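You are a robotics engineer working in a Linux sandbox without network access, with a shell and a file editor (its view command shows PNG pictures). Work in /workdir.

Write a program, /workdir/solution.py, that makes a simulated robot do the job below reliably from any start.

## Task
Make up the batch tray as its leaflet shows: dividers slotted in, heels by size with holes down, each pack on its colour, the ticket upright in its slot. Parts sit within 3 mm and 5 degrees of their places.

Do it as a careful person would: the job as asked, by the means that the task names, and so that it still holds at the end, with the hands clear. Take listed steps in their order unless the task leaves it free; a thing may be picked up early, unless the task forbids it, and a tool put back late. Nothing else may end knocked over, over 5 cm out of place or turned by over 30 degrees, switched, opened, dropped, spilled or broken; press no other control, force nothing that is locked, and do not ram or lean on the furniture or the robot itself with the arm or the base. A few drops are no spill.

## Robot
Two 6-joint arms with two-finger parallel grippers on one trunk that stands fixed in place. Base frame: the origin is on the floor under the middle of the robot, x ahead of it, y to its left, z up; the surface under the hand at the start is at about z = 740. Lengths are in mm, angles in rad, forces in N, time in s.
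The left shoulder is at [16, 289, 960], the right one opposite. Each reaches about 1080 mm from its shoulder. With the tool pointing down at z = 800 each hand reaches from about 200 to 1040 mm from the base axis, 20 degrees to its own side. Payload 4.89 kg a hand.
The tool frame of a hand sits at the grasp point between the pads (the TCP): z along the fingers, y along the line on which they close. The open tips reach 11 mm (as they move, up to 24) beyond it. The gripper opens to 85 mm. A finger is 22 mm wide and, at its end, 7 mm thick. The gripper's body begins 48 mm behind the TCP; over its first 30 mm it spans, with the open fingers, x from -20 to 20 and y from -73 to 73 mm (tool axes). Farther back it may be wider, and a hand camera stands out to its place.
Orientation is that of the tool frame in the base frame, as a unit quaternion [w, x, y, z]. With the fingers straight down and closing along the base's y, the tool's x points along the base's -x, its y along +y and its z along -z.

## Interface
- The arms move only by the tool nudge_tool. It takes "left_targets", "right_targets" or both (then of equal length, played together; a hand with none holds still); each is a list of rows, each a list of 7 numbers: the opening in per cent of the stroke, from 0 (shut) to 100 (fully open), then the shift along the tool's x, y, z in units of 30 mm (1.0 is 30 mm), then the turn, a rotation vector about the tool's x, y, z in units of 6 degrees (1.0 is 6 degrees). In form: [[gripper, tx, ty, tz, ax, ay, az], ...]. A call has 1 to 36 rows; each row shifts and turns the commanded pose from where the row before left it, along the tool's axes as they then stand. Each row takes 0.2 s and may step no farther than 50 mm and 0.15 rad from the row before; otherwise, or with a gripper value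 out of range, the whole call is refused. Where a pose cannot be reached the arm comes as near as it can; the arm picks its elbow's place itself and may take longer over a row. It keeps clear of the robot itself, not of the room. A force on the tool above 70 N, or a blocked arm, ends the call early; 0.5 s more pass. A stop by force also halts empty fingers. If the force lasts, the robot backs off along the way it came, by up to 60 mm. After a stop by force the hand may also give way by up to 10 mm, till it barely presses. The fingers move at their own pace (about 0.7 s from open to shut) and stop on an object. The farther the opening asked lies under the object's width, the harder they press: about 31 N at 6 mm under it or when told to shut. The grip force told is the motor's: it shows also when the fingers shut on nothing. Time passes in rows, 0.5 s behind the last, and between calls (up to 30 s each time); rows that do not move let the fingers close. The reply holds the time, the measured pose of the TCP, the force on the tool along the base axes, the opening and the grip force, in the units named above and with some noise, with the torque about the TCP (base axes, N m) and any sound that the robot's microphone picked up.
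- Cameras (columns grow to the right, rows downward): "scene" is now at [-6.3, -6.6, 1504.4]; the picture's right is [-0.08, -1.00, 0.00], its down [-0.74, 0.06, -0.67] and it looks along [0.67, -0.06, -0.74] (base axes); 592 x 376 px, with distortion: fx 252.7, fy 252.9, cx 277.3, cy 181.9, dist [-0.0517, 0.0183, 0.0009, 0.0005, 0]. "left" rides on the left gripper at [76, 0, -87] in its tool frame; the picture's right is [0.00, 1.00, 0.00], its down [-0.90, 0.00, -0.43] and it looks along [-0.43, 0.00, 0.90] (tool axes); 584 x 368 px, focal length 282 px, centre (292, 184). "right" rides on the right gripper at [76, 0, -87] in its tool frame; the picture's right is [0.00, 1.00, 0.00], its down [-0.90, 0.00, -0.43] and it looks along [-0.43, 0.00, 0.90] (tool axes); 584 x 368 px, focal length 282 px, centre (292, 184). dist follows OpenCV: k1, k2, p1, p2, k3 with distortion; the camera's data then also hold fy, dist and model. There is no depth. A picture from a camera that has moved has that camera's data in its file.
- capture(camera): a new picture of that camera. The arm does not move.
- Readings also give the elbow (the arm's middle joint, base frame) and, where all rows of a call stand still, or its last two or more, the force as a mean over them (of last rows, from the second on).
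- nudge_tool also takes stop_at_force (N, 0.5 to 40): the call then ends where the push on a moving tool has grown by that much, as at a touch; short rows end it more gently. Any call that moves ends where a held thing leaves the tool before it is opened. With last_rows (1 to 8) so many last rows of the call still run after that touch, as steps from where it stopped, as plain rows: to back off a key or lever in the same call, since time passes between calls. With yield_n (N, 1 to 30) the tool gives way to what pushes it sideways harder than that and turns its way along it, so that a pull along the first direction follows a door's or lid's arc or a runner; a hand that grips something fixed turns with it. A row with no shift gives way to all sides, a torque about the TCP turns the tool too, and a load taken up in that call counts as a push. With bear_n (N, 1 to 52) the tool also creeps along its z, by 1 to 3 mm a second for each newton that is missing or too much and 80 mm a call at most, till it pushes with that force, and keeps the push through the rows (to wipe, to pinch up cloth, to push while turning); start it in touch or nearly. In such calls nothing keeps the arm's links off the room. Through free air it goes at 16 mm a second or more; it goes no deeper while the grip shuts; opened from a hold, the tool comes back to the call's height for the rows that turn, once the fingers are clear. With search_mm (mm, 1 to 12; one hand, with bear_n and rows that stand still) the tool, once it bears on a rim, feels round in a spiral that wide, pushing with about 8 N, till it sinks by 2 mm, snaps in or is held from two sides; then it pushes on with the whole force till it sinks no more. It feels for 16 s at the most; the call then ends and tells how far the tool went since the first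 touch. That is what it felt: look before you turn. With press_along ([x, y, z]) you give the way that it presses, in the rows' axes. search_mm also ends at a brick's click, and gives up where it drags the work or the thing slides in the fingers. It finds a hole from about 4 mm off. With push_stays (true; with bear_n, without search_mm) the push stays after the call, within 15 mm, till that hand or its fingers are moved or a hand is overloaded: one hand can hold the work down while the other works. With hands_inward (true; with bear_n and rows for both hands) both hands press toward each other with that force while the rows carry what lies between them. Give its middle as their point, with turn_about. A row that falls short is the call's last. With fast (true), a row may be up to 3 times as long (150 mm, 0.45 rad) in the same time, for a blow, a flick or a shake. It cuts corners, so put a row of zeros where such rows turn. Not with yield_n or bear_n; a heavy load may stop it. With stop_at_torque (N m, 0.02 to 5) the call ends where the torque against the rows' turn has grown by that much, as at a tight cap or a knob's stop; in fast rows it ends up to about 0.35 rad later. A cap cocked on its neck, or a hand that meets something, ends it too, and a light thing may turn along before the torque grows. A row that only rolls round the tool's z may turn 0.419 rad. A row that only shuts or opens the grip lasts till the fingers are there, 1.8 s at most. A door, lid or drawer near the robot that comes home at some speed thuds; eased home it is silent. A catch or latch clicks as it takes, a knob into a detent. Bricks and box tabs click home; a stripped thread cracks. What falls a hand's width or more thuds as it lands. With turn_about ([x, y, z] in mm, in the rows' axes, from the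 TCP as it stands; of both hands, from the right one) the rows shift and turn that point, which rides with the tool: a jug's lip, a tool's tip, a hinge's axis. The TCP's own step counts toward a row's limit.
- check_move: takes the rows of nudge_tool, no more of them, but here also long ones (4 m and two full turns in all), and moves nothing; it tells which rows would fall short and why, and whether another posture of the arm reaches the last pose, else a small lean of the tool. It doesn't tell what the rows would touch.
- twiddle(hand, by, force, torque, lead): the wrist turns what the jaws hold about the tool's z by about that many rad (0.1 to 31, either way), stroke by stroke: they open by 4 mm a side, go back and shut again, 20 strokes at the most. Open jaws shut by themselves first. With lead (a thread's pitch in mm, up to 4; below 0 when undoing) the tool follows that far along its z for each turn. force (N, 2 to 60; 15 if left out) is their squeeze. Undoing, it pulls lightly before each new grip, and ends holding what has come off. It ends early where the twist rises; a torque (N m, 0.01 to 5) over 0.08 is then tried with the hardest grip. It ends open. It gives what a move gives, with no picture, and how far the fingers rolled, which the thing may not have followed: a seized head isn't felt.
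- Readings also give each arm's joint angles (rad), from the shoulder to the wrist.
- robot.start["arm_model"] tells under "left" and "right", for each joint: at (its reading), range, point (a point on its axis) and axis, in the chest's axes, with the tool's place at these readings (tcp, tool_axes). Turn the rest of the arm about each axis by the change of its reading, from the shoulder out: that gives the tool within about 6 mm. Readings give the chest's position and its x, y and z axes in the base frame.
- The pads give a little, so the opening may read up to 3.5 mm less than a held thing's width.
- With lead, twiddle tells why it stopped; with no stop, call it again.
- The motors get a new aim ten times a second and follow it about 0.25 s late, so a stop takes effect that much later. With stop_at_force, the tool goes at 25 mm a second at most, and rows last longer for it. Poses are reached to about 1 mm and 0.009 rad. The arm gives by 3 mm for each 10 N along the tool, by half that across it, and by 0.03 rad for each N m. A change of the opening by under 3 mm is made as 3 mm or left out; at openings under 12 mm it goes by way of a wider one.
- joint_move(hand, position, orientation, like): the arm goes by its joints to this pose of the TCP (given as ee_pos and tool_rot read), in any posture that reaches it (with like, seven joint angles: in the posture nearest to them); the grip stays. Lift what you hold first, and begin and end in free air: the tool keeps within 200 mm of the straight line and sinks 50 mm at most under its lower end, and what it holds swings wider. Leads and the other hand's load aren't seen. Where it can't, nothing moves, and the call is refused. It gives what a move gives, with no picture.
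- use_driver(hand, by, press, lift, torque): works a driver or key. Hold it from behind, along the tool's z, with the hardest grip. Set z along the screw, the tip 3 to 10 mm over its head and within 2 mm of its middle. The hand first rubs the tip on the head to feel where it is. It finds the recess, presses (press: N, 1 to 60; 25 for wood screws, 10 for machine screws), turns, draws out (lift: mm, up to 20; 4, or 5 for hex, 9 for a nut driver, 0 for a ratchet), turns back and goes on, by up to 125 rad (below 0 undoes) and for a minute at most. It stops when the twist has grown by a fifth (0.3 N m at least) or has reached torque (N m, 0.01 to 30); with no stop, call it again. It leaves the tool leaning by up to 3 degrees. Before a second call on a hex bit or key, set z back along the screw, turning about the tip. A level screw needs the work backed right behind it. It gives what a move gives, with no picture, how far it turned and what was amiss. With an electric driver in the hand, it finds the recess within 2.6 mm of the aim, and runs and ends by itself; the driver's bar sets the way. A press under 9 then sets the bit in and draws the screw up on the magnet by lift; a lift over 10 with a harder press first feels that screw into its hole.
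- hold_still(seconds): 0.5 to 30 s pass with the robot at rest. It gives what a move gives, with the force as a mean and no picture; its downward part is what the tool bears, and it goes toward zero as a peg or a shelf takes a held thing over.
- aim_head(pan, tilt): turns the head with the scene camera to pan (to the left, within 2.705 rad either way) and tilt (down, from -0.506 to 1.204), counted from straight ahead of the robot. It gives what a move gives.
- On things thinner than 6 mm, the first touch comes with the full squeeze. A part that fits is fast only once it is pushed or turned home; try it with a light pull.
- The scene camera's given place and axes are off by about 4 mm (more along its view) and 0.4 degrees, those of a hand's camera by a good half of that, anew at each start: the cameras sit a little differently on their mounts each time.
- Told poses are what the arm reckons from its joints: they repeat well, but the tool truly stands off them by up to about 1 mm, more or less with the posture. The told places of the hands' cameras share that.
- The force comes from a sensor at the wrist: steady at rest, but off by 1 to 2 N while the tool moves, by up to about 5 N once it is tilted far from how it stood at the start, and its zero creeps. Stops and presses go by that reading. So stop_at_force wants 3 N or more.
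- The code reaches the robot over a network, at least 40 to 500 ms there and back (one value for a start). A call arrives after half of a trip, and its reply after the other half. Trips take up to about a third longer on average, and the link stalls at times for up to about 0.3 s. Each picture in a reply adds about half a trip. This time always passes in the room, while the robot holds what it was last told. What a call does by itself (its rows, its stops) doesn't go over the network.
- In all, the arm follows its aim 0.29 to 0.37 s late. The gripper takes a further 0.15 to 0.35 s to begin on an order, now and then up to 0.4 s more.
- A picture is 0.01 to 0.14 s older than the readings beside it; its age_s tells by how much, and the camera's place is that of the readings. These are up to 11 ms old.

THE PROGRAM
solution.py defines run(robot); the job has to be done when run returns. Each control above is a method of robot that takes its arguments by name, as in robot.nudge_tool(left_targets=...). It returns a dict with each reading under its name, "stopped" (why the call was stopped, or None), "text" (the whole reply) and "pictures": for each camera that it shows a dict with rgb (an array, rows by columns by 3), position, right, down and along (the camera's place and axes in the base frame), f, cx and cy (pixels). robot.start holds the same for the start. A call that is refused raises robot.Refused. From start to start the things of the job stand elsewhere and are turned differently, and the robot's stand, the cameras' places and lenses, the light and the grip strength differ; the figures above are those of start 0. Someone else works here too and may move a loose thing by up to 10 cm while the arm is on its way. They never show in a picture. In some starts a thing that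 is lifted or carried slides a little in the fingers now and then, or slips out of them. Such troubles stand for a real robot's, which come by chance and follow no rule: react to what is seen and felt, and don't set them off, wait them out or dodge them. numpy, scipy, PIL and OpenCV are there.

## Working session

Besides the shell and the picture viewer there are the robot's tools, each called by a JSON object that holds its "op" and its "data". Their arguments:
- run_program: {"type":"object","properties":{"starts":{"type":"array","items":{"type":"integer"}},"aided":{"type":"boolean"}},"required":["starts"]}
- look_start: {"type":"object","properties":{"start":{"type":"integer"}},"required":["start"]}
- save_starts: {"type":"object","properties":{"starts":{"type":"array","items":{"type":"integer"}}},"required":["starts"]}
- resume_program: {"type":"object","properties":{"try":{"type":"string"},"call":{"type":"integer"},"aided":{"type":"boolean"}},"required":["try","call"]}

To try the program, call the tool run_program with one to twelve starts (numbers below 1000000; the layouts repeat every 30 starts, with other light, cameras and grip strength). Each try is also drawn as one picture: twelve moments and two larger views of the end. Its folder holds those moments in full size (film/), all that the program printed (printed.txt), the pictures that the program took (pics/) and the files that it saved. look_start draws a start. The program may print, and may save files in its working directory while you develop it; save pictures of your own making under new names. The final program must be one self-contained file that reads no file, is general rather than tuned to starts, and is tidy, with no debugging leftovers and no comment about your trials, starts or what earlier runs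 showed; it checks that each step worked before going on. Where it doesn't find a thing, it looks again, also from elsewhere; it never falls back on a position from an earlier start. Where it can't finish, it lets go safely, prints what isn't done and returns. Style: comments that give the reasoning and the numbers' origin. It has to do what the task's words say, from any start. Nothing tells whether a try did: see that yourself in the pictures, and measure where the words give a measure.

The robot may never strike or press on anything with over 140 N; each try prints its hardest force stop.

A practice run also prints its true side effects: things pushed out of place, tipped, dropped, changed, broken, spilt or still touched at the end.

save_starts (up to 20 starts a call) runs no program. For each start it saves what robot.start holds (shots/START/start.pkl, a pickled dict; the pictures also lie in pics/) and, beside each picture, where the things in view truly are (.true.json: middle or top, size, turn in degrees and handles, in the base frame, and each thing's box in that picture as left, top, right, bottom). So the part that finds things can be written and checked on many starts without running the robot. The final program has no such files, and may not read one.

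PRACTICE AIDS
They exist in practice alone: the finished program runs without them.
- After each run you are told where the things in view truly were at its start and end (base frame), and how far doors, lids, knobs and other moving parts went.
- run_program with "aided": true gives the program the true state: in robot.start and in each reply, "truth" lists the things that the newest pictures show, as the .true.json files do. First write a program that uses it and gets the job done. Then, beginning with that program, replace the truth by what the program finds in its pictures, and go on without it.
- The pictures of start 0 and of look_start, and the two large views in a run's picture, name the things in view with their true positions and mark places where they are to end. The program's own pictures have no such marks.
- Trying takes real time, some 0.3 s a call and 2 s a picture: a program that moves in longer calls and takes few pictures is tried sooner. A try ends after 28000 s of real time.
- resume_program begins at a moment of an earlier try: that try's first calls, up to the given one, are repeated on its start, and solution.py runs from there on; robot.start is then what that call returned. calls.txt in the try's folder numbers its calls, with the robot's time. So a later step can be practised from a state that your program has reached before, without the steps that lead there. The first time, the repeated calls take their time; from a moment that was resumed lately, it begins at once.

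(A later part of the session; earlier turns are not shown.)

```bash
cd /workdir && sed -n 330,660p src/7_job.py
```

```text
        def tilted(way, back, inside, slope):
            end = frame((way * (half - back), 0, depth), (0, way * slope, 0))
            return seat @ end @ frame((-way * half, 0, -inside)) @ hold

        way = min((1, -1), key=lambda way: Posture(hand, tilted(way, short, -over, slope)).stretch)
        arms.move(hand, tilted(way, short, -over, slope), step=6.0, turn=0.03)
        left = self.feel(hand, tilted(way, short, inside, slope))
        log('  end in', round(left, 1), arms.reading[hand + '_ft_force'])  #DEV
        # The ticket's slot is a funnel, where it may rub; on the rim it would have stopped the whole way short.
        if left > (inside - 2 if kind is TICKET else 4):
            return None
        inside -= left if left > 2 else 0
        arms.move(hand, tilted(way, -short, inside, slope), step=0.6, stop_at_force=3)
        wall = way * offset(tilted(way, 0, inside, slope) @ inverse(hold), arms.aim[hand] @ inverse(hold))[0]
        log('  at wall', bool(arms.reading['stopped']), round(wall, 1), arms.reading[hand + '_ft_force'])  #DEV
        seat = seat @ frame((way * (wall - (2.0 if kind is TICKET else 0.7)), 0, 0))
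        arms.move(hand, tilted(way, 0, inside, 0), step=1.5, turn=0.015, stop_at_force=8)
        log('  level', bool(arms.reading['stopped']), arms.reading[hand + '_ft_force'], arms.reading[hand + '_ft_torque'])  #DEV
        return seat

    def lower(self, part, plan):
        """Carry a held part to its goal and down. Returns its pose, or None if it does not get there."""
        arms, scene, hand, grasp, kind = self.arms, self.scene, plan.hand, plan.grasp, part.kind
        goal = plan.goal
        self.carry(part, hand, grasp, raised(goal, BENCH + RIM + clearance(kind) - goal[2, 3]) @ grasp.hold)
        if scene.over_tray(goal):
            place, view = inverse(scene.tray) @ goal, arms.view(hand)
            view.hide(apply(arms.pose(hand) @ inverse(grasp.hold), kind.body), margin=8)
            log('  held', true_error(arms, kind, arms.pose(hand) @ inverse(grasp.hold)))  #DEV
            if not self.follow_tray([view]):
                return None
            goal = scene.tray @ place
        tool = goal @ grasp.hold
        if kind.faces and any(within(scene.tray @ place, goal, NEAR_ENOUGH) for place in PLACES[kind]):
            seat = self.slot_in(hand, kind, grasp.hold, goal)
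            tool = None if seat is None else seat @ grasp.hold
        else:
            arms.move(hand, raised(tool, arms.aim[hand][2, 3] - tool[2, 3]), step=10.0)
        if tool is None:
            arrived = False
        elif kind.family in ("heel", "pack"):
            fall = Planner(scene, part).fall(grasp, tool)
            # A heel that falls the last few millimetres lands a fifth of that toward its heavy back.
            drift = goal[:3, 0] * fall / 5 * (kind.family == "heel")
            left = self.feel(hand, frame(-drift) @ raised(tool, fall))
            log('  down: fall', round(fall, 1), 'left', round(left, 1))  #DEV
            arrived = left + fall < 13      # it may have sunk in the fingers, but on a divider it would stop 22 mm up
        else:
            left = self.feel(hand, raised(tool, -8), force=6, slow=12) - 8      # it may have slid up in the fingers
            log('  seated', round(left, 1), arms.reading[hand + '_ft_force'])  #DEV
            # A divider may catch part way down. The ticket may have sunk in the fingers, but outside its slot it would stop 16 mm up.
            arrived = left < (10 if kind is TICKET else 2.5) or not scene.over_tray(goal)
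        if arrived:
            return goal
        arms.move(hand, raised(arms.aim[hand], RIM), step=6.0)
        return None

    def deliver(self, part, plan):
        """Put a held part down. One that does not go in has slid in the fingers: it is put aside to be gripped anew."""
        pose = first = self.lower(part, plan)
        if pose is None:
            aside = [(0, part.home)] if part.home is not None else []
            aside += [(20 + distance(place, plan.goal) / 50, place) for place in self.scene.resting_places(part)
                      if not (self.tray_lost and self.scene.over_tray(place))]
            plan = Planner(self.scene, part).onward(plan.hand, plan.grasp, aside)
            pose = self.lower(part, plan) if plan else None
            if pose is None:
                raise Trouble(f"the {part.kind} could not be put down")
            print(f"The {part.kind} did not go in and is put aside.")
        self.arms.let_go(plan.hand, RELEASE if part.kind.family in ("heel", "pack") else 14.0)
        self.withdraw(plan.hand)
        if first is None:
            part.lose((pose @ part.kind.middle)[:3, 3])
        else:
            self.check(part, plan.hand, pose)

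    def drag(self, part, plan, place):
        """Slide a part under the finger tips, which press on it with 4 N."""
        arms, hand = self.arms, plan.hand
        tool = self.hover_over(part, plan)
        self.approach(hand, tool, plan.grasp.width)
        arms.move(hand, raised(tool, 14))
        left = self.feel(hand, raised(tool, -4), force=3.0)
        start = arms.aim[hand]
        end = self.scene.tray @ place @ inverse(part.pose) @ start
        # The ticket has far to go, and a faster hand needs a harder push to stay in touch.
        pace, push = (4, 10) if part.kind is CARD and is_level(part.pose) else (1, 4)
        arms.move(hand, *pace * [start], start, end, end, step=2.0 * pace, turn=0.03 * pace,
                  bear_n=push, press_along=(-start[2, :3]).tolist())
        log('  slide: left', round(left, 1), showd(end, arms.pose(hand)), arms.reading[hand + '_ft_force'])  #DEV
        arms.move(hand, raised(arms.aim[hand], 10), step=4.0)

    def shift(self, part, plan, place):
        """Slide a pack between the fingers: first at its present height, so that an end comes off a divider."""
        arms, hand, middle = self.arms, plan.hand, part.kind.middle
        pose, goal = self.seize(part, plan), self.scene.tray @ place
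        now, then = (pose @ middle)[:3, 3], (goal @ middle)[:3, 3]
        over = flat(*then[:2], now[2] + 1, yaw_of(goal) - yaw_of(pose)) @ frame(-now) @ pose
        arms.move(hand, raised(arms.aim[hand], 1), over @ plan.grasp.hold, step=2.0, turn=0.03, stop_at_force=10)
        left = self.feel(hand, goal @ plan.grasp.hold)
        log('  slide: left', round(left, 1), arms.reading[hand + '_ft_force'])  #DEV
        arms.let_go(hand, RELEASE)

    def slide(self, part, plan):
        place, part.slides = inverse(self.scene.tray) @ plan.goal, part.slides + 1
        (self.shift if part.kind.family == "pack" else self.drag)(part, plan, place)
        self.withdraw(plan.hand)
        self.check(part, plan.hand, self.scene.tray @ place)

    # ---- a ticket that has fallen on its face

    def scooping_place(self, card, goals):
        """The best place at the edge that the robot confirms, since the hand comes in low and near the trunk."""
        for hand in HANDS:
            self.park(hand)
        for place, onward in itertools.islice(CardPlanner(self.scene, card).scoops(goals), 60):
            start = hovering(raised(scooping(place, onward.grasp), -SCOOP_DROP))
            if self.arms.reaches(onward.hand, self.overhead(onward.hand, start), start, scooping(place, onward.grasp)):
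                return place, onward
        raise Trouble("there is no place to take the fallen ticket")

    def scoop(self, card, plan):
        """Reach under the ticket's overhanging top, tip it up and grip it."""
        arms, hand = self.arms, plan.hand
        tool = scooping(card.pose, plan.grasp)
        low = raised(tool, -SCOOP_DROP)
        self.park(OTHER[hand])
        self.travel(hand, hovering(low))
        self.approach(hand, low, SCOOP_OPENING)
        there = self.feel(hand, low) < 2
        log('  under', there, showd(low, arms.pose(hand)))  #DEV
        if there:
            arms.move(hand, tool, step=4.0)
        if not (there and arms.shut_on(hand, plan.grasp.width)):
            arms.grip(hand, SCOOP_OPENING)
            self.withdraw(hand)
            raise Trouble("the fingers did not get under the ticket")
        arms.move(hand, raised(tool, 20), step=6.0)

    def shove(self, card, plan):
        """Push a ticket that lies aslant by its edge. The finger tips would only skid on its slope."""
        hand, tool = plan.hand, self.hover_over(card, plan)
        card.shunned.append(tool)       # so that a push that does nothing is not tried twice
        self.approach(hand, tool, 0)
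        if self.feel(hand, tool, force=3.0) < 3:
            self.arms.move(hand, plan.goal @ plan.grasp.hold, step=3.0, stop_at_force=4)
        log('  shove', showd(plan.goal @ plan.grasp.hold, self.arms.pose(hand)), self.arms.reading[hand + '_ft_force'])  #DEV
        self.withdraw(hand)
        self.tray_lost = True       # it slides at less than the least force that a stop can be set to

    def rescue(self, part, goals):
        """It cannot be pinched off the bench. So it is slid part way over the front edge and taken by its faces there."""
        card = Part(CARD)
        card.pose, card.shunned = part.pose @ flat(0, 0, 0, np.pi * (part.pose[2, 1] < 0)) @ inverse(TICKET_ON_CARD), part.shunned
        part.lose(card.pose[:3, 3])
        # On the bench its corners come out up to 3 mm off; the lowest thing for it to rest on is 8 mm high.
        height = apply(card.pose, CARD.body)[:, 2].max() - BENCH
        level, part.slides = height < 6, part.slides + 1
        if level:
            card.pose = flat(*card.pose[:2, 3], BENCH, yaw_of(card.pose))
        # Off the stand's foot it is slid, and off anything higher it is pushed; every third try goes the other way.
        elif (height > 17) == bool(part.slides % 3) and (plan := CardPlanner(self.scene, card).shove()):
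            log('  leg shove', plan.hand, round(plan.price, 1), show(card.pose), '->', show(plan.goal))  #DEV
            return self.shove(card, plan)
        place, onward = self.scooping_place(card, goals)
        log('  rescue at', show(place), onward.hand, onward.price, show(onward.grasp.hold))  #DEV
        for _ in range(MOST_TRIES):
            planner = CardPlanner(self.scene, card)
            if level and within(place, card.pose, (8, 8 * DEG)) and planner.can_scoop(card.pose, onward, spare=2.5):
                self.scoop(card, onward)
                return self.deliver(part, onward)
            plan = planner.toward(place, 230 if level else 48)
            if not plan:
                break
            log('  leg', plan.hand, round(plan.price, 1), show(card.pose), '->', show(plan.goal))  #DEV
            part.lose(plan.goal[:3, 3])
            if not level:       # it comes down on the way, and has to be looked for
                self.drag(card, plan, inverse(self.scene.tray) @ plan.goal)
                return self.withdraw(plan.hand)
            self.slide(card, plan)
        raise Trouble("the fallen ticket could not be slid to the bench's edge")

    # ---- the steps

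    def advance(self, part, places):
        """Do whatever brings a part nearer to one of its places."""
        kind, planner = part.kind, Planner(self.scene, part)
        dump(self, part)  #DEV
        goals = [(0, self.scene.tray @ place) for place in places]
        goal = goals[0][1]
        log(f'{kind} t={self.arms.reading["clock"]} at', show(part.pose), 'off', showd(goal, part.pose))  #DEV
        in_its_cell = distance(part.pose, goal) < 25 and abs(wrap(yaw_of(part.pose) - yaw_of(goal))) < 50 * DEG
        slides = kind.family == "pack" or kind.family == "heel" and is_level(part.pose)
        slide = planner.slide(goal) if slides and in_its_cell else None
        # A slide is the gentler correction; where three have not done it, the part is lifted out again.
        if slide and part.slides < 3:
            return self.slide(part, slide)
        plan = planner.move(goals)
        if not plan or plan.price > 30:
            stopovers = [(price + 10, place) for price, place in planner.stopovers(goals)]
            options = [plan, planner.move(stopovers)]
            if kind.family == "divider" and kind.model(part.pose) is not kind.upright:
                options.append(planner.relay(goals + [(20, part.home)] + stopovers))
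            plan = min(filter(None, options), key=lambda plan: plan.price, default=None)
        if not plan and kind is TICKET and kind.model(part.pose) is not kind.upright:
            return self.rescue(part, goals)
        if not plan:
            slide = slide or (None if kind.faces else planner.make_room())
            if slide:
                log('  make room', showd(part.pose, slide.goal))  #DEV
                return self.slide(part, slide)
            part.lose((part.pose @ kind.middle)[:3, 3])
            raise Cornered(f"there is no way to take the {kind}")
        log(f'  plan {type(plan).__name__} {plan.hand} price {plan.price:.1f} grasp {plan.grasp.price:.1f} to', show(inverse(self.scene.tray) @ plan.goal)[[0, 1, 2, 5]])  #DEV
        self.take(part, plan)
        if isinstance(plan, Relay):
            self.hand_over(part, plan)
            plan = plan.onward
        self.deliver(part, plan)

    def set_down(self, hand):
        """After trouble: lower whatever a hand still holds until it touches, and let go. Returns where."""
        if self.arms.load[hand]:
            with contextlib.suppress(Dropped):
                self.feel(hand, raised(self.arms.aim[hand], BENCH - self.arms.aim[hand][2, 3]))
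            point = self.arms.pose(hand)[:3, 3]
            self.arms.let_go(hand, 8.0)
            self.withdraw(hand)
            return point
        return None

    def in_place(self, part, places, limits):
        return part.pose is not None and any(within(self.scene.tray @ place, part.pose, limits) for place in places)

    def bring(self, part, places):
        """Work at a part until it is seen in one of places, which are given in the tray's frame."""
        for attempt in range(MOST_TRIES + 1):
            if self.tray_lost:
                self.find_tray()
            if part.pose is None:
                self.find(part)
            if self.in_place(part, places, NEAR_ENOUGH if attempt < 4 else STILL_GOOD):
                log('  DONE', part.kind, showd(self.scene.tray @ places[0], part.pose)[[0, 1, 5]])  #DEV
                return
            if attempt < MOST_TRIES:
                try:
                    self.advance(part, places)
                except Trouble as trouble:
                    print(f"Trying again, as {trouble}.")
                    log('TROUBLE', trouble)  #DEV
                    for point in [getattr(trouble, "point", None)] + [self.set_down(hand) for hand in HANDS]:
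                        if point is not None:
                            part.lose(point)
                    # The leaflet leaves the order of two like parts free, and the other may be what is in the way.
                    for twin, its_places in self.undone[1:2] if isinstance(trouble, Cornered) else ():
                        if twin.kind is part.kind and twin is not part:
                            self.bring(twin, its_places)
        raise Trouble(f"the {part.kind} would not go into its place")

    def steps(self):
        """The leaflet's order: each part with its places. A plate that is the same at both ends has two."""
        steps = []
        for kind, places in PLACES.items():
            parts = [part for part in self.scene.parts if part.kind is kind]
            if kind.family == "heel":       # either heel of a pair may go into either cell
                def price(part, place):
                    plan = Planner(self.scene, part).move([(0, self.scene.tray @ place)])
                    return plan.price if plan else 100
                parts = min(parts, parts[::-1], key=lambda parts: sum(map(price, parts, places)))
            share = len(places) // len(parts)
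            steps += [(part, places[share * index:share * (index + 1)]) for index, part in enumerate(parts)]
        return steps

    def work(self):
        self.set_up()
        steps = self.steps()
        self.undone = list(steps)
        for _ in range(3):
            while self.undone:
                self.bring(*self.undone[0])
                self.undone.pop(0)
            self.inspect()
            self.undone = [step for step in steps if not self.in_place(*step, STILL_GOOD)]
            log('FINAL', [str(part.kind) for part, _ in self.undone], np.array([min(np.linalg.norm(offset(self.scene.tray @ place, part.pose)[:3]) for place in places) for part, places in steps if part.pose is not None]).round(1))  #DEV
            if not self.undone:
                return
        raise Trouble("the last inspection keeps finding parts out of place")

    def clear_hands(self):
        for hand in HANDS:
            with contextlib.suppress(Trouble):
                self.set_down(hand)
            with contextlib.suppress(Trouble):
                self.park(hand)


def within(place, pose, limits):
    miss = offset(place, pose)
    return np.linalg.norm(miss[:3]) < limits[0] and np.linalg.norm(miss[3:]) < limits[1]


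def run(robot):
    job = Job(robot)
    try:
        job.work()
        print("The tray is made up, and every part was seen in its place.")
    except Trouble as trouble:
        undone = "everything" if job.undone is None else ", ".join(str(part.kind) for part, _ in job.undone)
        print(f"Stopped, as {trouble}. Not done: {undone or 'the last inspection'}.")
        log('FAILED', trouble)  #DEV
    job.clear_hands()
    log('END', job.arms.reading['clock'])  #DEV
```

```bash
cd /workdir && cat src/4_arms.py
```

```text
# ------------------------------------------------------------------------------------- arms

STROKE = 85.0
DOWN = frame(turn=(0, np.pi, 0))        # fingers down, the camera toward -x
CAMERA_IN_TOOL = np.array([76.0, 0.0, -87.9])
CAMERA_TILT = 25.5 * DEG
# From robot.start["arm_model"]: where each arm's first axis stands, its two long links, how far the
# wrist lies to the side of them and ahead of them, and the length from the wrist to the TCP.
ARM_BASE = (60.0, 420.0, 960.0)
UPPER_ARM, FOREARM = 425.0, 392.0
WRIST_ASIDE, WRIST_AHEAD, TOOL_LENGTH = 134.0, 100.0, 242.0
ROLL_LIMIT = 3.054


class Trouble(Exception):
    """A step did not work."""


class Cornered(Trouble):
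    """The fingers cannot get at a part."""


class Dropped(Trouble):
    def __init__(self, point):
        super().__init__("the part has left the fingers")
        self.point = point


class Posture:
    """How an arm stands, elbow up, with its tool at a pose."""

    def __init__(self, hand, pose):
        base, axis = np.multiply(ARM_BASE, (1, SIDE[hand], 1)), pose[:3, 2]
        wrist = pose[:3, 3] - TOOL_LENGTH * axis
        self.radius = np.linalg.norm((wrist - base)[:2])
        self.heading = (np.arctan2(*(wrist - base)[1::-1])
                        + SIDE[hand] * np.arcsin(min(1.0, WRIST_ASIDE / self.radius)))
        aside = np.array([-np.sin(self.heading), np.cos(self.heading), 0])
        ahead = np.cross(axis, aside)
        ahead /= np.linalg.norm(ahead)
        knuckle = wrist - WRIST_AHEAD * ahead
        forearm_end = knuckle + SIDE[hand] * WRIST_ASIDE * aside
        self.stretch = np.linalg.norm(forearm_end - base)
        self.roll = np.arctan2(np.cross(ahead, pose[:3, 0]) @ axis, -ahead @ pose[:3, 0])
        line = (forearm_end - base) / self.stretch
        along = (UPPER_ARM ** 2 - FOREARM ** 2 + self.stretch ** 2) / (2 * self.stretch)
        elbow = base + along * line + np.sqrt(max(0, UPPER_ARM ** 2 - along ** 2)) * np.cross(line, aside)
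        hand_points = apply(pose, [(0, 0, 0), (0, 0, -80), (0, 0, -160), CAMERA_IN_TOOL])
        self.skeleton = np.r_[hand_points, [wrist, knuckle], np.linspace(forearm_end, elbow, 5)]

    def possible(self, spare=0.0):
        """With a little in hand at full stretch and at the wrist's stop, and not folded onto itself."""
        return (self.stretch < UPPER_ARM + FOREARM - 6 - spare and abs(self.roll) < ROLL_LIMIT - 0.06
                and self.radius > 280)


def drawn_in(hand, pose):
    """The pose, shifted toward the arm's base as far as it has to be for the arm to reach it."""
    inward = np.r_[np.multiply(ARM_BASE, (1, SIDE[hand], 1))[:2] - pose[:2, 3], 0]
    while Posture(hand, pose).stretch > UPPER_ARM + FOREARM - 6:
        pose = frame(0.002 * inward) @ pose
    return pose


def lean_and_yaw(pose):
    """A tool's turn as a yaw about the vertical, followed by a lean about a level axis."""
    axis = np.cross((0, 0, -1), pose[:3, 2])
    sine = np.linalg.norm(axis)
    lean = axis * np.arctan2(sine, -pose[2, 2]) / max(sine, 1e-9)
    return lean, yaw_of(frame(turn=-lean) @ pose @ DOWN)


def path(hand, start, goal, step, turn):
    """Poses along the straight line to goal. The yaw goes the way round that the wrist allows."""
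    (lean0, yaw0), (lean1, yaw1) = lean_and_yaw(start), lean_and_yaw(goal)
    a, b = Posture(hand, start), Posture(hand, goal)
    swing = b.roll - a.roll + b.heading - a.heading
    swing += wrap(yaw1 - yaw0 - swing)
    shift = goal[:3, 3] - start[:3, 3]
    count = int(max(np.linalg.norm(shift) / step, (abs(swing) + np.linalg.norm(lean1 - lean0)) / turn)) + 1
    return [frame(start[:3, 3] + t * shift, lean0 + t * (lean1 - lean0)) @ flat(0, 0, 0, yaw0 + t * swing) @ DOWN
            for t in np.arange(1, count + 1) / count]


def camera_at(position, yaw, pitch):
    """The tool pose that puts the hand camera there, looking pitch ahead of straight down."""
    return flat(*position, yaw) @ pitched(CAMERA_TILT - pitch) @ DOWN @ frame(-CAMERA_IN_TOOL)


def camera_on(target, reach, yaw, slant):
    """Look at target from reach away, slant off the vertical. It shows above the fingers in the picture."""
    ray = np.array([np.sin(slant) * np.cos(yaw), np.sin(slant) * np.sin(yaw), -np.cos(slant)])
    return camera_at(target - reach * ray, yaw, slant + 10 * DEG)


class Arms:
    """Moves the hands to poses in the base frame and takes their pictures."""

    def __init__(self, robot):
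        self.robot, self.reading = robot, robot.start
        self.aim = {hand: self.pose(hand) for hand in HANDS}    # where nudge_tool's next rows start from
        self.opening = {hand: STROKE for hand in HANDS}
        self.load = {hand: None for hand in HANDS}      # the width of what a hand holds
        self.mount = {hand: np.zeros(6) for hand in HANDS}

    def pose(self, hand):
        w, x, y, z = self.reading[f"{hand}_tool_rot"]
        return frame(self.reading[f"{hand}_ee_pos"], Rotation.from_quat([x, y, z, w]).as_rotvec())

    def width(self, hand):
        return self.reading[f"{hand}_gripper_width"]

    def rows(self, hand, way):
        steps = [offset(a, b) / np.repeat([30, 6 * DEG], 3) for a, b in zip([self.aim[hand]] + way, way)]
        return [[100 * self.opening[hand] / STROKE] + step.tolist() for step in steps]

    def way_through(self, hand, goals, step, turn):
        return [pose for start, goal in zip((self.aim[hand],) + goals, goals) for pose in path(hand, start, goal, step, turn)]

    def reaches(self, hand, *goals):
        """Ask the robot, which also knows where an arm would meet the trunk."""
        rows = self.rows(hand, self.way_through(hand, goals, 150.0, 0.4))
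        return "every row is in reach" in self.robot.check_move(**{f"{hand}_targets": rows})["text"]

    def play(self, poses, **options):
        """Run each hand through its list of poses. Returns why that was stopped, if it was."""
        count = max(map(len, poses.values()))
        rows = {hand: self.rows(hand, way + way[-1:] * (count - len(way))) for hand, way in poses.items()}
        for first in range(0, count, 36):
            try:
                self.reading = self.robot.nudge_tool(
                    **{f"{hand}_targets": rows[hand][first:first + 36] for hand in rows}, **options)
            except self.robot.Refused as refusal:
                self.aim = {hand: self.pose(hand) for hand in HANDS}
                raise Trouble(f"a move was refused ({refusal})") from None
            # A row that falls short ends the call too, but only the text tells of it.
            stop = self.reading["stopped"] or ("out of reach" if "out of reach" in self.reading["text"] else None)
            if stop:
                break
        for hand, way in poses.items():
            # A pose is reached to about a millimetre, so a reading only pulls the reckoned aim part of
            # the way. After a stop, or where the arm fell short, the reading is all there is.
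            miss = offset(way[-1], self.pose(hand))
            lost = stop or "bear_n" in options or np.linalg.norm(miss[:3]) > 4 or np.linalg.norm(miss[3:]) > 2 * DEG
            miss *= 1.0 if lost else 0.0 if options else 0.3
            self.aim[hand] = way[-1] @ frame(miss[:3], miss[3:])
        for hand in HANDS:
            if self.load[hand] and not self.grips(hand, self.load[hand]):
                self.load[hand] = None
                raise Dropped(self.pose(hand)[:3, 3])
        return stop

    def grips(self, hand, width):
        """Empty fingers go on to the opening asked, 7 mm under the width; on a thing they stop at most 3.5 mm under it."""
        stop = self.reading["stopped"] or ""
        return max(0.7, width - 5) < self.width(hand) < width + 3 and not ("left the tool" in stop and f"{hand} hand" in stop)

    def move(self, hand, *goals, step=45.0, turn=0.14, **options):
        return self.play({hand: self.way_through(hand, goals, step, turn)}, **options)

    def move_both(self, goals):
        return self.play({hand: path(hand, self.aim[hand], goal, 45.0, 0.14) for hand, goal in goals.items()})

    def grip(self, hand, opening):
        """Set the fingers and wait for them."""
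        self.opening[hand] = float(np.clip(opening, 0, STROKE))
        self.play({hand: [self.aim[hand]] * 3})

    def shut_on(self, hand, width):
        """Grip a thing of that width with the full squeeze. Returns whether it is there."""
        self.grip(hand, width - 7)
        if self.grips(hand, width):
            self.load[hand] = self.width(hand)
        return bool(self.load[hand])

    def let_go(self, hand, margin):
        width, self.load[hand] = self.load[hand] or self.width(hand), None
        self.grip(hand, width + margin)

    def view(self, hand):
        view = View(hand, self.robot.capture(camera=hand)["pictures"][hand], self.mount[hand])
        for other in HANDS:
            for body in finger_bodies(self.width(other)) + (HAND_BODIES if other != hand else []):
                view.hide(apply(self.pose(other), body))
        return view
```

```bash
cd /workdir && cat src/6_plan.py
```

```text
# --------------------------------------------------------------------------------- planning

HOVER = 75.0        # from this far over its grasp a part lies in the middle of the hand's picture
RELEASE = 2.0       # the fingers open this much beyond a part's width to let it go
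MOST_FALL = 9.0     # where the fingers do not fit beside a heel or pack, it may be let go this far up
MOST_SLANT = 55 * DEG       # beyond this the gripper's body comes down to the bench
RELAY_POINT = (580.0, 0.0, 930.0)       # between the arms, 160 mm over the tray
RELAY_GAP = 55.0    # along a divider that both hands hold; their linkages are 40 mm wide
# To scoop the fallen ticket up, the open fingers come at 45 degrees and this far below their grasp: the
# upper one then passes 7 mm over it, and the lower one 5 mm under its overhanging top.
SCOOP_OPENING, SCOOP_DROP = 42, 34.0


@functools.cache
def hand_points(opening):
    """Points all over the fingers, the gripper and its camera."""
    return np.concatenate([np.linspace(a, b, 12) for body in finger_bodies(opening) + HAND_BODIES
                           for a, b in itertools.combinations(body, 2)])


def tool_at(tips, yaw, width, lean=0.0, roll=0.0):
    """The tool's pose with the middle between its finger tips at that point."""
    return flat(*tips, yaw) @ frame(turn=(roll, 0, 0)) @ pitched(lean) @ DOWN @ frame((0, 0, -tip_reach(width)))


def hovering(tool):
    """Straight back along the fingers, which costs no reach when they lean outward."""
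    return tool @ frame((0, 0, -HOVER))


def scooping(card, grasp):
    """The tool's pose with the fallen ticket in its grasp, once that is tipped up about its foot."""
    return card @ TICKET_ON_CARD @ frame(turn=(-np.pi / 4, 0, 0)) @ grasp.take


# take and hold are the tool's pose in the part's frame before and after the fingers shut; gap is the
# least room between the open fingers and the part.
Grasp = collections.namedtuple("Grasp", "price take hold width gap")
Plan = collections.namedtuple("Plan", "price hand grasp goal")
Relay = collections.namedtuple("Relay", "price hand grasp goal onward")


def by_price(options):
    return sorted(options, key=lambda option: option[0])


def pack_section(kind, x):
    """Middle, direction and width of a pack's arc at x."""
    ring = along(np.r_[kind.outline, kind.outline[:1]], 0.25)[0]
    yaw = -np.arcsin(x / 125.0)     # the radius of its middle line
    on_line = ring[np.abs(apply(inverse(flat(x, 0, 0, yaw)), at_height(ring, 0))[:, 0]) < 0.3]
    near, far = on_line[on_line[:, 1].argmin()], on_line[on_line[:, 1].argmax()]
    return *(near + far) / 2, yaw, np.linalg.norm(far - near)


def grip_spots(kind, lifting):
    """Where a part can be gripped: x, y, the direction of the pads, width, top, depth and price."""
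    if kind.family == "heel":
        length, width, height = HEEL_SIZE[kind.name]
        x = HEEL_WIDEST * length - 2        # the straight flanks lie in front of the widest place
        # A heel is widest at its top, so 7 mm of it are enough, and the fingers stay out of its cell.
        return [(x, 0, 0, width, height + HEEL_SLOPE * x, 7, 0),
                (0, 0, np.pi / 2, length, height - HEEL_SLOPE * length / 2, 5, 8)]
    if kind.family == "pack":
        # Held off its middle, it swings down by 20 degrees once it is lifted.
        return [(*pack_section(kind, x), PACK_HEIGHT, 7, abs(x) / 1.5) for x in ((0,) if lifting else (0, -28, 28))]
    if kind.family == "divider":
        # Clear of the notches, and of the long dividers that a short one crosses.
        xs = (-12, 22, -46, 56, -105, 100, -145, 145) if kind.name == "long" else (0, -16, 16, -64, 64, -102, 102)
        return [(x, 0, 0, DIVIDER_THICKNESS, DIVIDER_HEIGHT, 15, abs(x - xs[0]) / 4) for x in xs]
    # As deep as leaves the finger tips 13 mm over its slot.
    return [(x, 0, 0, TICKET_SIZE[1], TICKET_SIZE[2], 26, abs(x) / 5) for x in (0, -18, 18)]


@functools.cache
def grasps(kind, lifting=True):
    """The ways to take a part, the plainest first.

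    A lean about the line on which the fingers close gains reach and leaves the pads upright. A roll
    across it is for what cannot be reached otherwise: one finger then stands higher than the other.
    """
    found = []
    rolls = [0] if kind.family == "divider" else range(-20, 21, 4)
    spots = [spot + (3.0,) for spot in grip_spots(kind, lifting)]
    if kind.family in ("heel", "pack"):     # for tight places: less deep, and with less room beside the part
        spots += [(*spot[:5], 4, spot[6] + 16, 1.5) for spot in grip_spots(kind, lifting)]
    for spot, flip, lean, roll in itertools.product(spots, (0, np.pi), range(-42, 43, 7), rolls):
        x, y, yaw, width, top, depth, price, gap = spot
        price += abs(lean) / 3 + abs(roll) * 2
        lean, roll = lean * DEG, roll * DEG
        step = width / 2 * np.sin(abs(roll))
        z = max(top - depth - step, 1 + 11 * np.sin(abs(lean)) + step + 7 * np.sin(abs(roll)))
        if kind is TICKET:
            # The pads tip the ticket to their own slant, over the edge of its stand's 30 mm foot.
            hold = tool_at((x, y, z), yaw + flip, width, lean)
            edge = frame((0, -15 * np.sign(roll), -kind.rest))
            take = edge @ frame(turn=(roll, 0, 0)) @ inverse(edge) @ hold
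            found.append(Grasp(price, take, hold, width, 8 + (top + kind.rest) * np.sin(abs(roll))))
        elif z + step < top - 3.5:
            take = tool_at((x, y, z), yaw + flip, width, lean, roll)
            # A pack gives more on its bulging side than on its hollow one, and so moves that way in the grip.
            hold = frame((0, -1.1, 0)) @ take if kind.family == "pack" else take
            found.append(Grasp(price, take, hold, width, gap + step))
    return by_price(found)


def edge_grasps(kind, side):
    """The ways to take a divider by its two long edges when its side +y or -y is up."""
    lying, found = kind.middle @ frame(turn=(-side * np.pi / 2, 0, 0)), []
    xs = np.linspace(-1, 1, 19) * (kind.half_length - 10)
    for x, flip, lean, beyond in itertools.product(xs, (0, np.pi), (0, -12, 12, -24, 24), (3, -0.3, -1.3)):
        z = -DIVIDER_THICKNESS / 2 - beyond + 11 * np.sin(abs(lean) * DEG)
        hold = lying @ tool_at((x, 0, z), flip, DIVIDER_HEIGHT, lean * DEG)
        found.append(Grasp(abs(x) / 15 + abs(lean) / 2 + 2 * (3 - beyond), hold, hold, DIVIDER_HEIGHT, 2.5))
    return by_price(found)


def scoop_grasps():
    """The ways to take the fallen ticket.

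    The fingers aim 16 mm deep, which keeps the lower one off the bench. The ticket clings to that one
    where it was first touched, some 8 mm from its top, and its foot slides away by the rest.
    """
    _, width, height = TICKET_SIZE
    return [Grasp(abs(x) / 5 + abs(lean) / 3, *(tool_at((x, 0, height - depth), flip, width, lean * DEG) for depth in (16, 8)), width, 0)
            for x, flip, lean in itertools.product((0, -18, 18), (0, np.pi), range(-28, 29, 7))]


def presses(kind, pose):
    """The ways to set the finger tips on a part's top to slide it: apart if it lies level, or else together."""
    if kind.family == "heel":
        _, width, height = HEEL_SIZE[kind.name]
        spots, yaws, opening = [(0, frame((0, 0, height), (0, -np.arctan(HEEL_SLOPE), 0)))], (0, 180), width - 20
    else:
        spots, yaws, opening = [(0, frame((0, 0, kind.height)))], range(0, 360, 45), 26
        if not is_level(pose):
            # Pressed at its lowest place, it does not drag along what it rests on.
            rim = at_height(grown(kind.outline, -4.0), kind.height)
            heights = apply(pose, rim)[:, 2]
            lowest = rim[heights < heights.min() + 1.5].mean(0)
            spots = [(20 * (1 - share), frame(lowest * (share, share, 1))) for share in (1, 0.7, 0.35, 0)]
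    opening, found = opening * is_level(pose), []
    tips = corners((-11, 11), (-opening / 2 - 7, opening / 2 + 7), (tip_reach(opening),))
    for (price, top), yaw, lean in itertools.product(spots, yaws, range(-42, 43, 7)):
        tool = tool_at((0, 0, 0), yaw * DEG, opening, lean * DEG)
        if not is_level(pose):
            tool = inverse(pose @ top) @ flat(*(pose @ top)[:3, 3], yaw_of(pose)) @ tool
        # The fingers touch with whatever of their tips comes first.
        ends = apply(tool, tips)
        hold = top @ frame(-ends[ends[:, 2] < ends[:, 2].min() + 0.8].mean(0)) @ tool
        found.append(Grasp(price + abs(lean) / 3, hold, hold, opening, 0))
    return by_price(found)


class Planner:
    """Chooses hand and grasp for one part among the things as they now stand. Prices are about in mm of error risked."""

    def __init__(self, scene, part):
        self.scene, self.part, self.kind = scene, part, part.kind
        self.relief = scene.relief(without=part)

    def fits(self, tool, opening):
        return self.relief.lift_needed(tool, hand_points(round(opening))) <= 0.5

    def opening(self, grasp, tool):
        """The widest opening, up to 6 mm a side more than needed, from which the fingers shut on the part alone."""
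        widths = [grasp.width + 1] + [min(STROKE, grasp.width + 2 * (grasp.gap + spare)) for spare in (0, 2, 4, 6)]
        free = list(itertools.takewhile(lambda width: self.fits(tool, width), widths))[1:]
        return min(free[::-1], key=lambda width: self.doubt(tool, width), default=None)

    def doubt(self, tool, opening):
        return self.scene.surroundings.doubt(tool, hand_points(round(opening))[::2])

    def fall(self, grasp, tool):
        return max(0.0, self.relief.lift_needed(tool, hand_points(round(grasp.width + RELEASE))))

    def risk(self, tool, opening):
        """The price of perhaps meeting a strange thing, or whatever stopped the hand before."""
        misses = [offset(tool, shunned) / np.repeat([15, 15 * DEG], 3) for shunned in self.part.shunned]
        return 200 * np.sqrt(self.doubt(tool, opening)) + sum(30 * np.exp(-miss @ miss) for miss in misses)

    @staticmethod
    def strain(hand, *tools, spare=0.0):
        """Short reaches and a wrist far from its stops leave room for corrections."""
        price = 0.0
        for tool in tools:
            if tool[2, 2] > -np.cos(MOST_SLANT) or not (posture := Posture(hand, tool)).possible(spare):
                return np.inf
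            price = max(price, posture.stretch / 300 + abs(posture.roll) / 2)
        return price

    def price_to_take(self, hand, grasp, pose):
        tool = pose @ grasp.take
        price = grasp.price + self.strain(hand, tool, hovering(tool))
        opening = self.opening(grasp, tool) if price < np.inf else None
        return price + self.risk(tool, opening) if opening else np.inf

    def price_to_put(self, hand, grasp, goal):
        tool = goal @ grasp.hold
        # In the tray the goal is still to be corrected by sight and touch, and is reached from over the rim.
        price = (self.strain(hand, tool, raised(tool, RIM + clearance(self.kind)), spare=4)
                 if self.scene.over_tray(goal) else self.strain(hand, tool, hovering(tool)))
        if price < np.inf:
            fall = self.fall(grasp, tool)
            most = MOST_FALL if self.kind.family in ("heel", "pack") else 0.5
            price += fall + self.risk(tool, grasp.width) if fall <= most else np.inf
        return price

    def onward(self, hand, grasp, goals, paid=0.0, limit=np.inf):
        """The cheapest of goals, a list of (price, pose), for a hand that holds the part; None if none is under limit."""
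        best = None
        for price, goal in by_price(goals):
            if paid + price >= limit:
                break
            price += paid + self.price_to_put(hand, grasp, goal)
            if price < limit:
                best, limit = Plan(price, hand, grasp, goal), price
        return best

    def move(self, goals):
        """The cheapest way for one hand to take the part to one of goals, or None."""
        best, limit = None, np.inf
        for grasp, hand in itertools.product(grasps(self.kind), HANDS):
            if grasp.price < limit:
                best = self.onward(hand, grasp, goals, self.price_to_take(hand, grasp, self.part.pose), limit) or best
                limit = best.price if best else limit
        return best

    def stopovers(self, goals):
        """The resting places from which one hand can go on to one of goals, with the price of that."""
        ways = (self.onward(hand, grasp, goals) for grasp, hand in itertools.product(grasps(self.kind), HANDS))
        ways = list(itertools.islice(filter(None, ways), 16))
        places = [(min((way.price + self.price_to_take(way.hand, way.grasp, place) for way in ways), default=np.inf), place)
                  for place in self.scene.resting_places(self.part)]
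        return [place for place in places if place[0] < np.inf]

    def relay(self, goals):
        """For a divider on its side: one hand takes it by its edges, and the other from that one by its faces.

        A quarter turn would lay one hand on the bench. So each hand turns by an eighth, to its own side.
        """
        side, best, limit = np.sign(self.part.pose[2, 1]), None, np.inf
        for hand, yaw in itertools.product(HANDS, (0, -25, 25)):
            way_round = 0 if side == SIDE[hand] else 180
            station = (flat(*RELAY_POINT, (way_round + yaw) * DEG) @ frame(turn=(side * np.pi / 4, 0, 0))
                       @ inverse(self.kind.middle))
            seconds = [self.onward(OTHER[hand], grasp, goals, grasp.price + self.strain(
                OTHER[hand], station @ grasp.hold, hovering(station @ grasp.hold))) for grasp in grasps(self.kind)]
            seconds = by_price(filter(None, seconds))
            for grasp in edge_grasps(self.kind, side):
                second = next((plan for plan in seconds
                               if abs(plan.grasp.hold[0, 3] - grasp.hold[0, 3]) >= RELAY_GAP), None)
                if second and grasp.price + second.price < limit:
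                    price = (second.price + abs(yaw) / 10 + self.strain(hand, station @ grasp.hold)
                             + self.price_to_take(hand, grasp, self.part.pose))
                    if price < limit:
                        best, limit = Relay(price, hand, grasp, station, second), price
        return best

    def holds(self):
        """The ways to get hold of the part without lifting it, as (price, hand, grasp).

        The finger tips' rubber holds a heel better than the wood under it does. A pack has to be gripped.
        """
        pose = self.part.pose
        if self.kind.family == "pack":
            found = [(self.price_to_take(hand, grasp, pose), hand, grasp)
                     for grasp, hand in itertools.product(grasps(self.kind, lifting=False), HANDS)]
        else:
            found = [(press.price + self.strain(hand, tool, hovering(tool), spare=4) + self.risk(tool, press.width), hand, press)
                     for press, hand in itertools.product(presses(self.kind, pose), HANDS)
                     if self.fits(tool := pose @ press.hold, press.width)]
        return by_price(hold for hold in found if hold[0] < np.inf)

    def slide(self, goal):
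        """The cheapest way to slide the part to goal, or None."""
        return next((Plan(price, hand, grasp, goal) for price, hand, grasp in self.holds
                     if self.strain(hand, goal @ grasp.hold, spare=4) < np.inf
                     and self.fits(goal @ grasp.hold, grasp.width + RELEASE)), None)

    def make_room(self):
        """For a part that the fingers cannot get round: the shortest slide to where they can, or None."""
        kind, pose = self.kind, self.part.pose
        x, y, _ = (pose @ kind.middle)[:3, 3]
        lying = flat(x, y, BENCH + FLOOR * self.scene.over_tray(pose), yaw_of(pose))

        def sunk(shift, turn):
            """How much of it would be in other things, if it lay level there."""
            return np.mean(self.relief.depths(apply(frame(shift) @ lying @ flat(0, 0, 0, turn), kind.body)) > 1)

        shifts = [(x, y, 0) for x, y in itertools.product(range(-60, 61, 4), repeat=2)]
        turns = np.array((0, 22, -22, 45, -45) if is_level(pose) else (0,)) * DEG
        moves = by_price((np.hypot(*shift[:2]) + abs(turn) / DEG / 2, np.array(shift), turn)
                         for shift, turn in itertools.product(shifts, turns))
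        plain, fallback = [grasp for grasp in grasps(kind) if grasp.price < 17 and grasp.hold[2, 2] < -0.98], None
        for _, shift, turn in moves:
            if sunk(shift, turn) or max(sunk(t * shift, t * turn) for t in (0.25, 0.5, 0.75)) > sunk(0 * shift, 0) + 0.03:
                continue
            end = frame(shift) @ lying @ flat(0, 0, 0, turn)
            goal = end @ inverse(lying) @ pose
            if self.scene.surroundings.inland(end[:3, 3]) > 30 and any(
                    self.price_to_take(hand, grasp, end) < 30 for grasp in plain for hand in HANDS):
                if plan := self.slide(goal):
                    return plan
            elif not is_level(pose):        # at least it comes to lie level
                fallback = fallback or self.slide(goal)
        return fallback


class CardPlanner(Planner):
    """Finds the fallen ticket a way to the bench's front edge, and a grasp there."""

    def __init__(self, scene, card):
        super().__init__(scene, card)
        # The toll for sliding it by one cell is 1, and 1 more for each cell of it that is in another thing.
        surroundings = scene.surroundings
        self.cell, self.cells = surroundings.cell, surroundings.cells
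        blocked = (self.relief.heights[::self.cell, ::self.cell] > 0) | (surroundings.heights > 0) | surroundings.brink
        outline = (at_height(CARD_OUTLINE, 0) @ card.pose[:3, :3].T)[:, :2] / self.cell + 15
        footprint = cv2.fillConvexPoly(np.zeros((31, 31), np.float32), np.round(outline).astype(np.int32), 1)
        self.tolls = 1 + cv2.filter2D(blocked.astype(np.float32), -1, cv2.GaussianBlur(footprint, (0, 0), 1.5))

    def tolls_to(self, point):
        """From each cell, the sum of the tolls on the cheapest way to point."""
        total = np.full_like(self.tolls, 1e9)
        total[self.cells(point)] = 0
        for _ in range(max(total.shape)):
            total = np.minimum(total, cv2.erode(total, None) + self.tolls)
        return total

    def touches(self, points):
        return self.relief.depths(points).max() > -0.5 or self.scene.surroundings.doubt(frame(), points) > 0

    def straight_slide(self, goal, freely):
        """A slide on which the hand meets nothing, and if freely, neither does the ticket; or None."""
        for price, hand, press in self.holds:
            start, end = self.part.pose @ press.hold, goal @ press.hold
            if self.strain(hand, end, hovering(end), spare=4) < np.inf:
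                dared, top = self.doubt(start, press.width), apply(inverse(press.hold), CARD.upright.points)
                if all(self.strain(hand, tool) < np.inf and self.fits(tool, press.width)
                       and self.doubt(tool, press.width) <= dared and not (freely and self.touches(apply(tool, top)))
                       for tool in path(hand, start, end, 12.0, 0.15)):
                    return Plan(price, hand, press, goal)
        return None

    def fan(self, longest):
        """Straight shifts in 36 directions, cell by cell, and the cells that they lead to."""
        ways, lengths = np.arange(0, 360, 10) * DEG, np.arange(self.cell, longest, self.cell)
        shifts = np.c_[np.cos(ways), np.sin(ways), 0 * ways][:, None] * lengths[:, None]
        return shifts, self.cells(self.part.pose[:3, 3] + shifts)

    def toward(self, place, longest):
        """The next slide on the way to place, or None."""
        pose = self.part.pose
        if distance(pose, place) < longest and (plan := self.straight_slide(place, freely=True)):
            return plan
        shifts, cells = self.fan(longest)
        # Way made now is counted cheaper, and none under 24 mm is tried, so that the slides are few and long.
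        totals = np.cumsum(0.8 * self.tolls[cells] - 0.3, 1) + self.tolls_to(self.turning_point(place))[cells]
        plans = (self.straight_slide(frame(shift) @ pose, freely=False)
                 for shift in shifts[:, 5:].reshape(-1, 3)[np.argsort(totals[:, 5:], None)[:200:4]])
        return next(filter(None, plans), None)

    def pushes(self, shift, toll):
        """The ways to push the ticket's edge with the shut fingers, where it stands at least 4 mm over their tips."""
        pose, fingers = self.part.pose, hand_points(0)
        lane = flat(*pose[:2, 3], BENCH, np.arctan2(shift[1], shift[0]))
        rim, card = apply(inverse(lane) @ pose, CARD.upright.points), Relief().draw([apply(pose, CARD.upright.points)])
        run_up = -8 * lane[:3, 0]
        for aside, yaw, lean in itertools.product((0, -12, 12), (90, 270, 0, 180), range(-42, 43, 14)):
            x, _, z = min(rim[np.abs(rim[:, 1] - aside) < 8], key=lambda point: point[0])
            hold = lane @ tool_at((x - 13, aside, 0), yaw * DEG, 0, lean * DEG)
            lift = 2 + max(self.relief.lift_needed(frame(step) @ hold, fingers) for step in np.linspace(run_up, shift, 9))
            hold = raised(hold, lift)
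            take, end = frame(run_up) @ hold, frame(shift) @ hold
            if lift < z - 4 and all(card.lift_needed(take @ frame((0, 0, -back)), fingers) < 0 for back in (0, 15, 30)):
                price = toll + abs(lean) / 3 + abs(aside) / 4 + lift / 2 + self.risk(take, 0) + self.risk(end, 0)
                grasp = Grasp(price, inverse(pose) @ take, inverse(pose) @ hold, 0, 0)
                for hand in HANDS:
                    yield Plan(price + self.strain(hand, hovering(take), take, end, hovering(end)), hand, grasp, frame(shift) @ pose)

    def shove(self):
        """The push of 52 to 80 mm that best brings the ticket off what it leans on and into the open, or None."""
        shifts, cells = self.fan(82)
        shifts, totals = shifts[:, 12:], (np.cumsum(self.tolls[cells], 1) + 6 * self.tolls[cells])[:, 12:]
        plans = [plan for way, end in enumerate(totals.argmin(1)) for plan in self.pushes(shifts[way, end], totals[way, end] / 20)]
        return next((plan for plan in by_price(plans) if plan.price < np.inf), None)

    @staticmethod
    def turning_point(place):
        return place[:3, 3] + (40, 0, 0)

    def can_scoop(self, place, plan, spare):
        """Whether all of the hand that comes lower than the ticket stays that far out from the bench's edge."""
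        tool = scooping(place, plan.grasp)
        low = raised(tool, -SCOOP_DROP)
        points = apply(low, hand_points(SCOOP_OPENING))
        return (self.scene.surroundings.inland(points[self.relief.depths(points) > -3]).max() < -spare
                and self.strain(plan.hand, tool, low, hovering(low)) < np.inf)

    def scoops(self, goals):
        """Places over the edge, each with a plan from there to one of goals. The farther in its middle, the safer it lies."""
        plans = [self.onward(hand, grasp, goals, grasp.price) for grasp, hand in itertools.product(scoop_grasps(), HANDS)]
        plans, tolls = by_price(filter(None, plans))[:24], self.tolls_to(self.part.pose[:3, 3])
        disc, found = level_grid((0, 0), 48, self.cell, 1).reshape(-1, 3), []
        for inland, y, yaw in itertools.product((14, 11, 8), range(-450, 451, 30), (-135, -112, -90, -68, -45)):
            place = self.scene.surroundings.edge @ flat(inland, y, 0, yaw * DEG)
            if not self.touches(self.turning_point(place) + disc):
                price = tolls[self.cells(self.turning_point(place))] / 5 + abs(y) / 60 - 2 * inland
                found += [(price + plan.price, place, plan) for plan in plans]
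        return ((place, plan) for _, place, plan in by_price(found) if self.can_scoop(place, plan, spare=5))


def clearance(kind):
    """How far over other things a part is carried: it may swing by 5 degrees in the fingers, and sink by 6 mm or, the ticket, by 18."""
    return (20 if kind.family == "ticket" else 8) + 0.1 * kind.half_length
```

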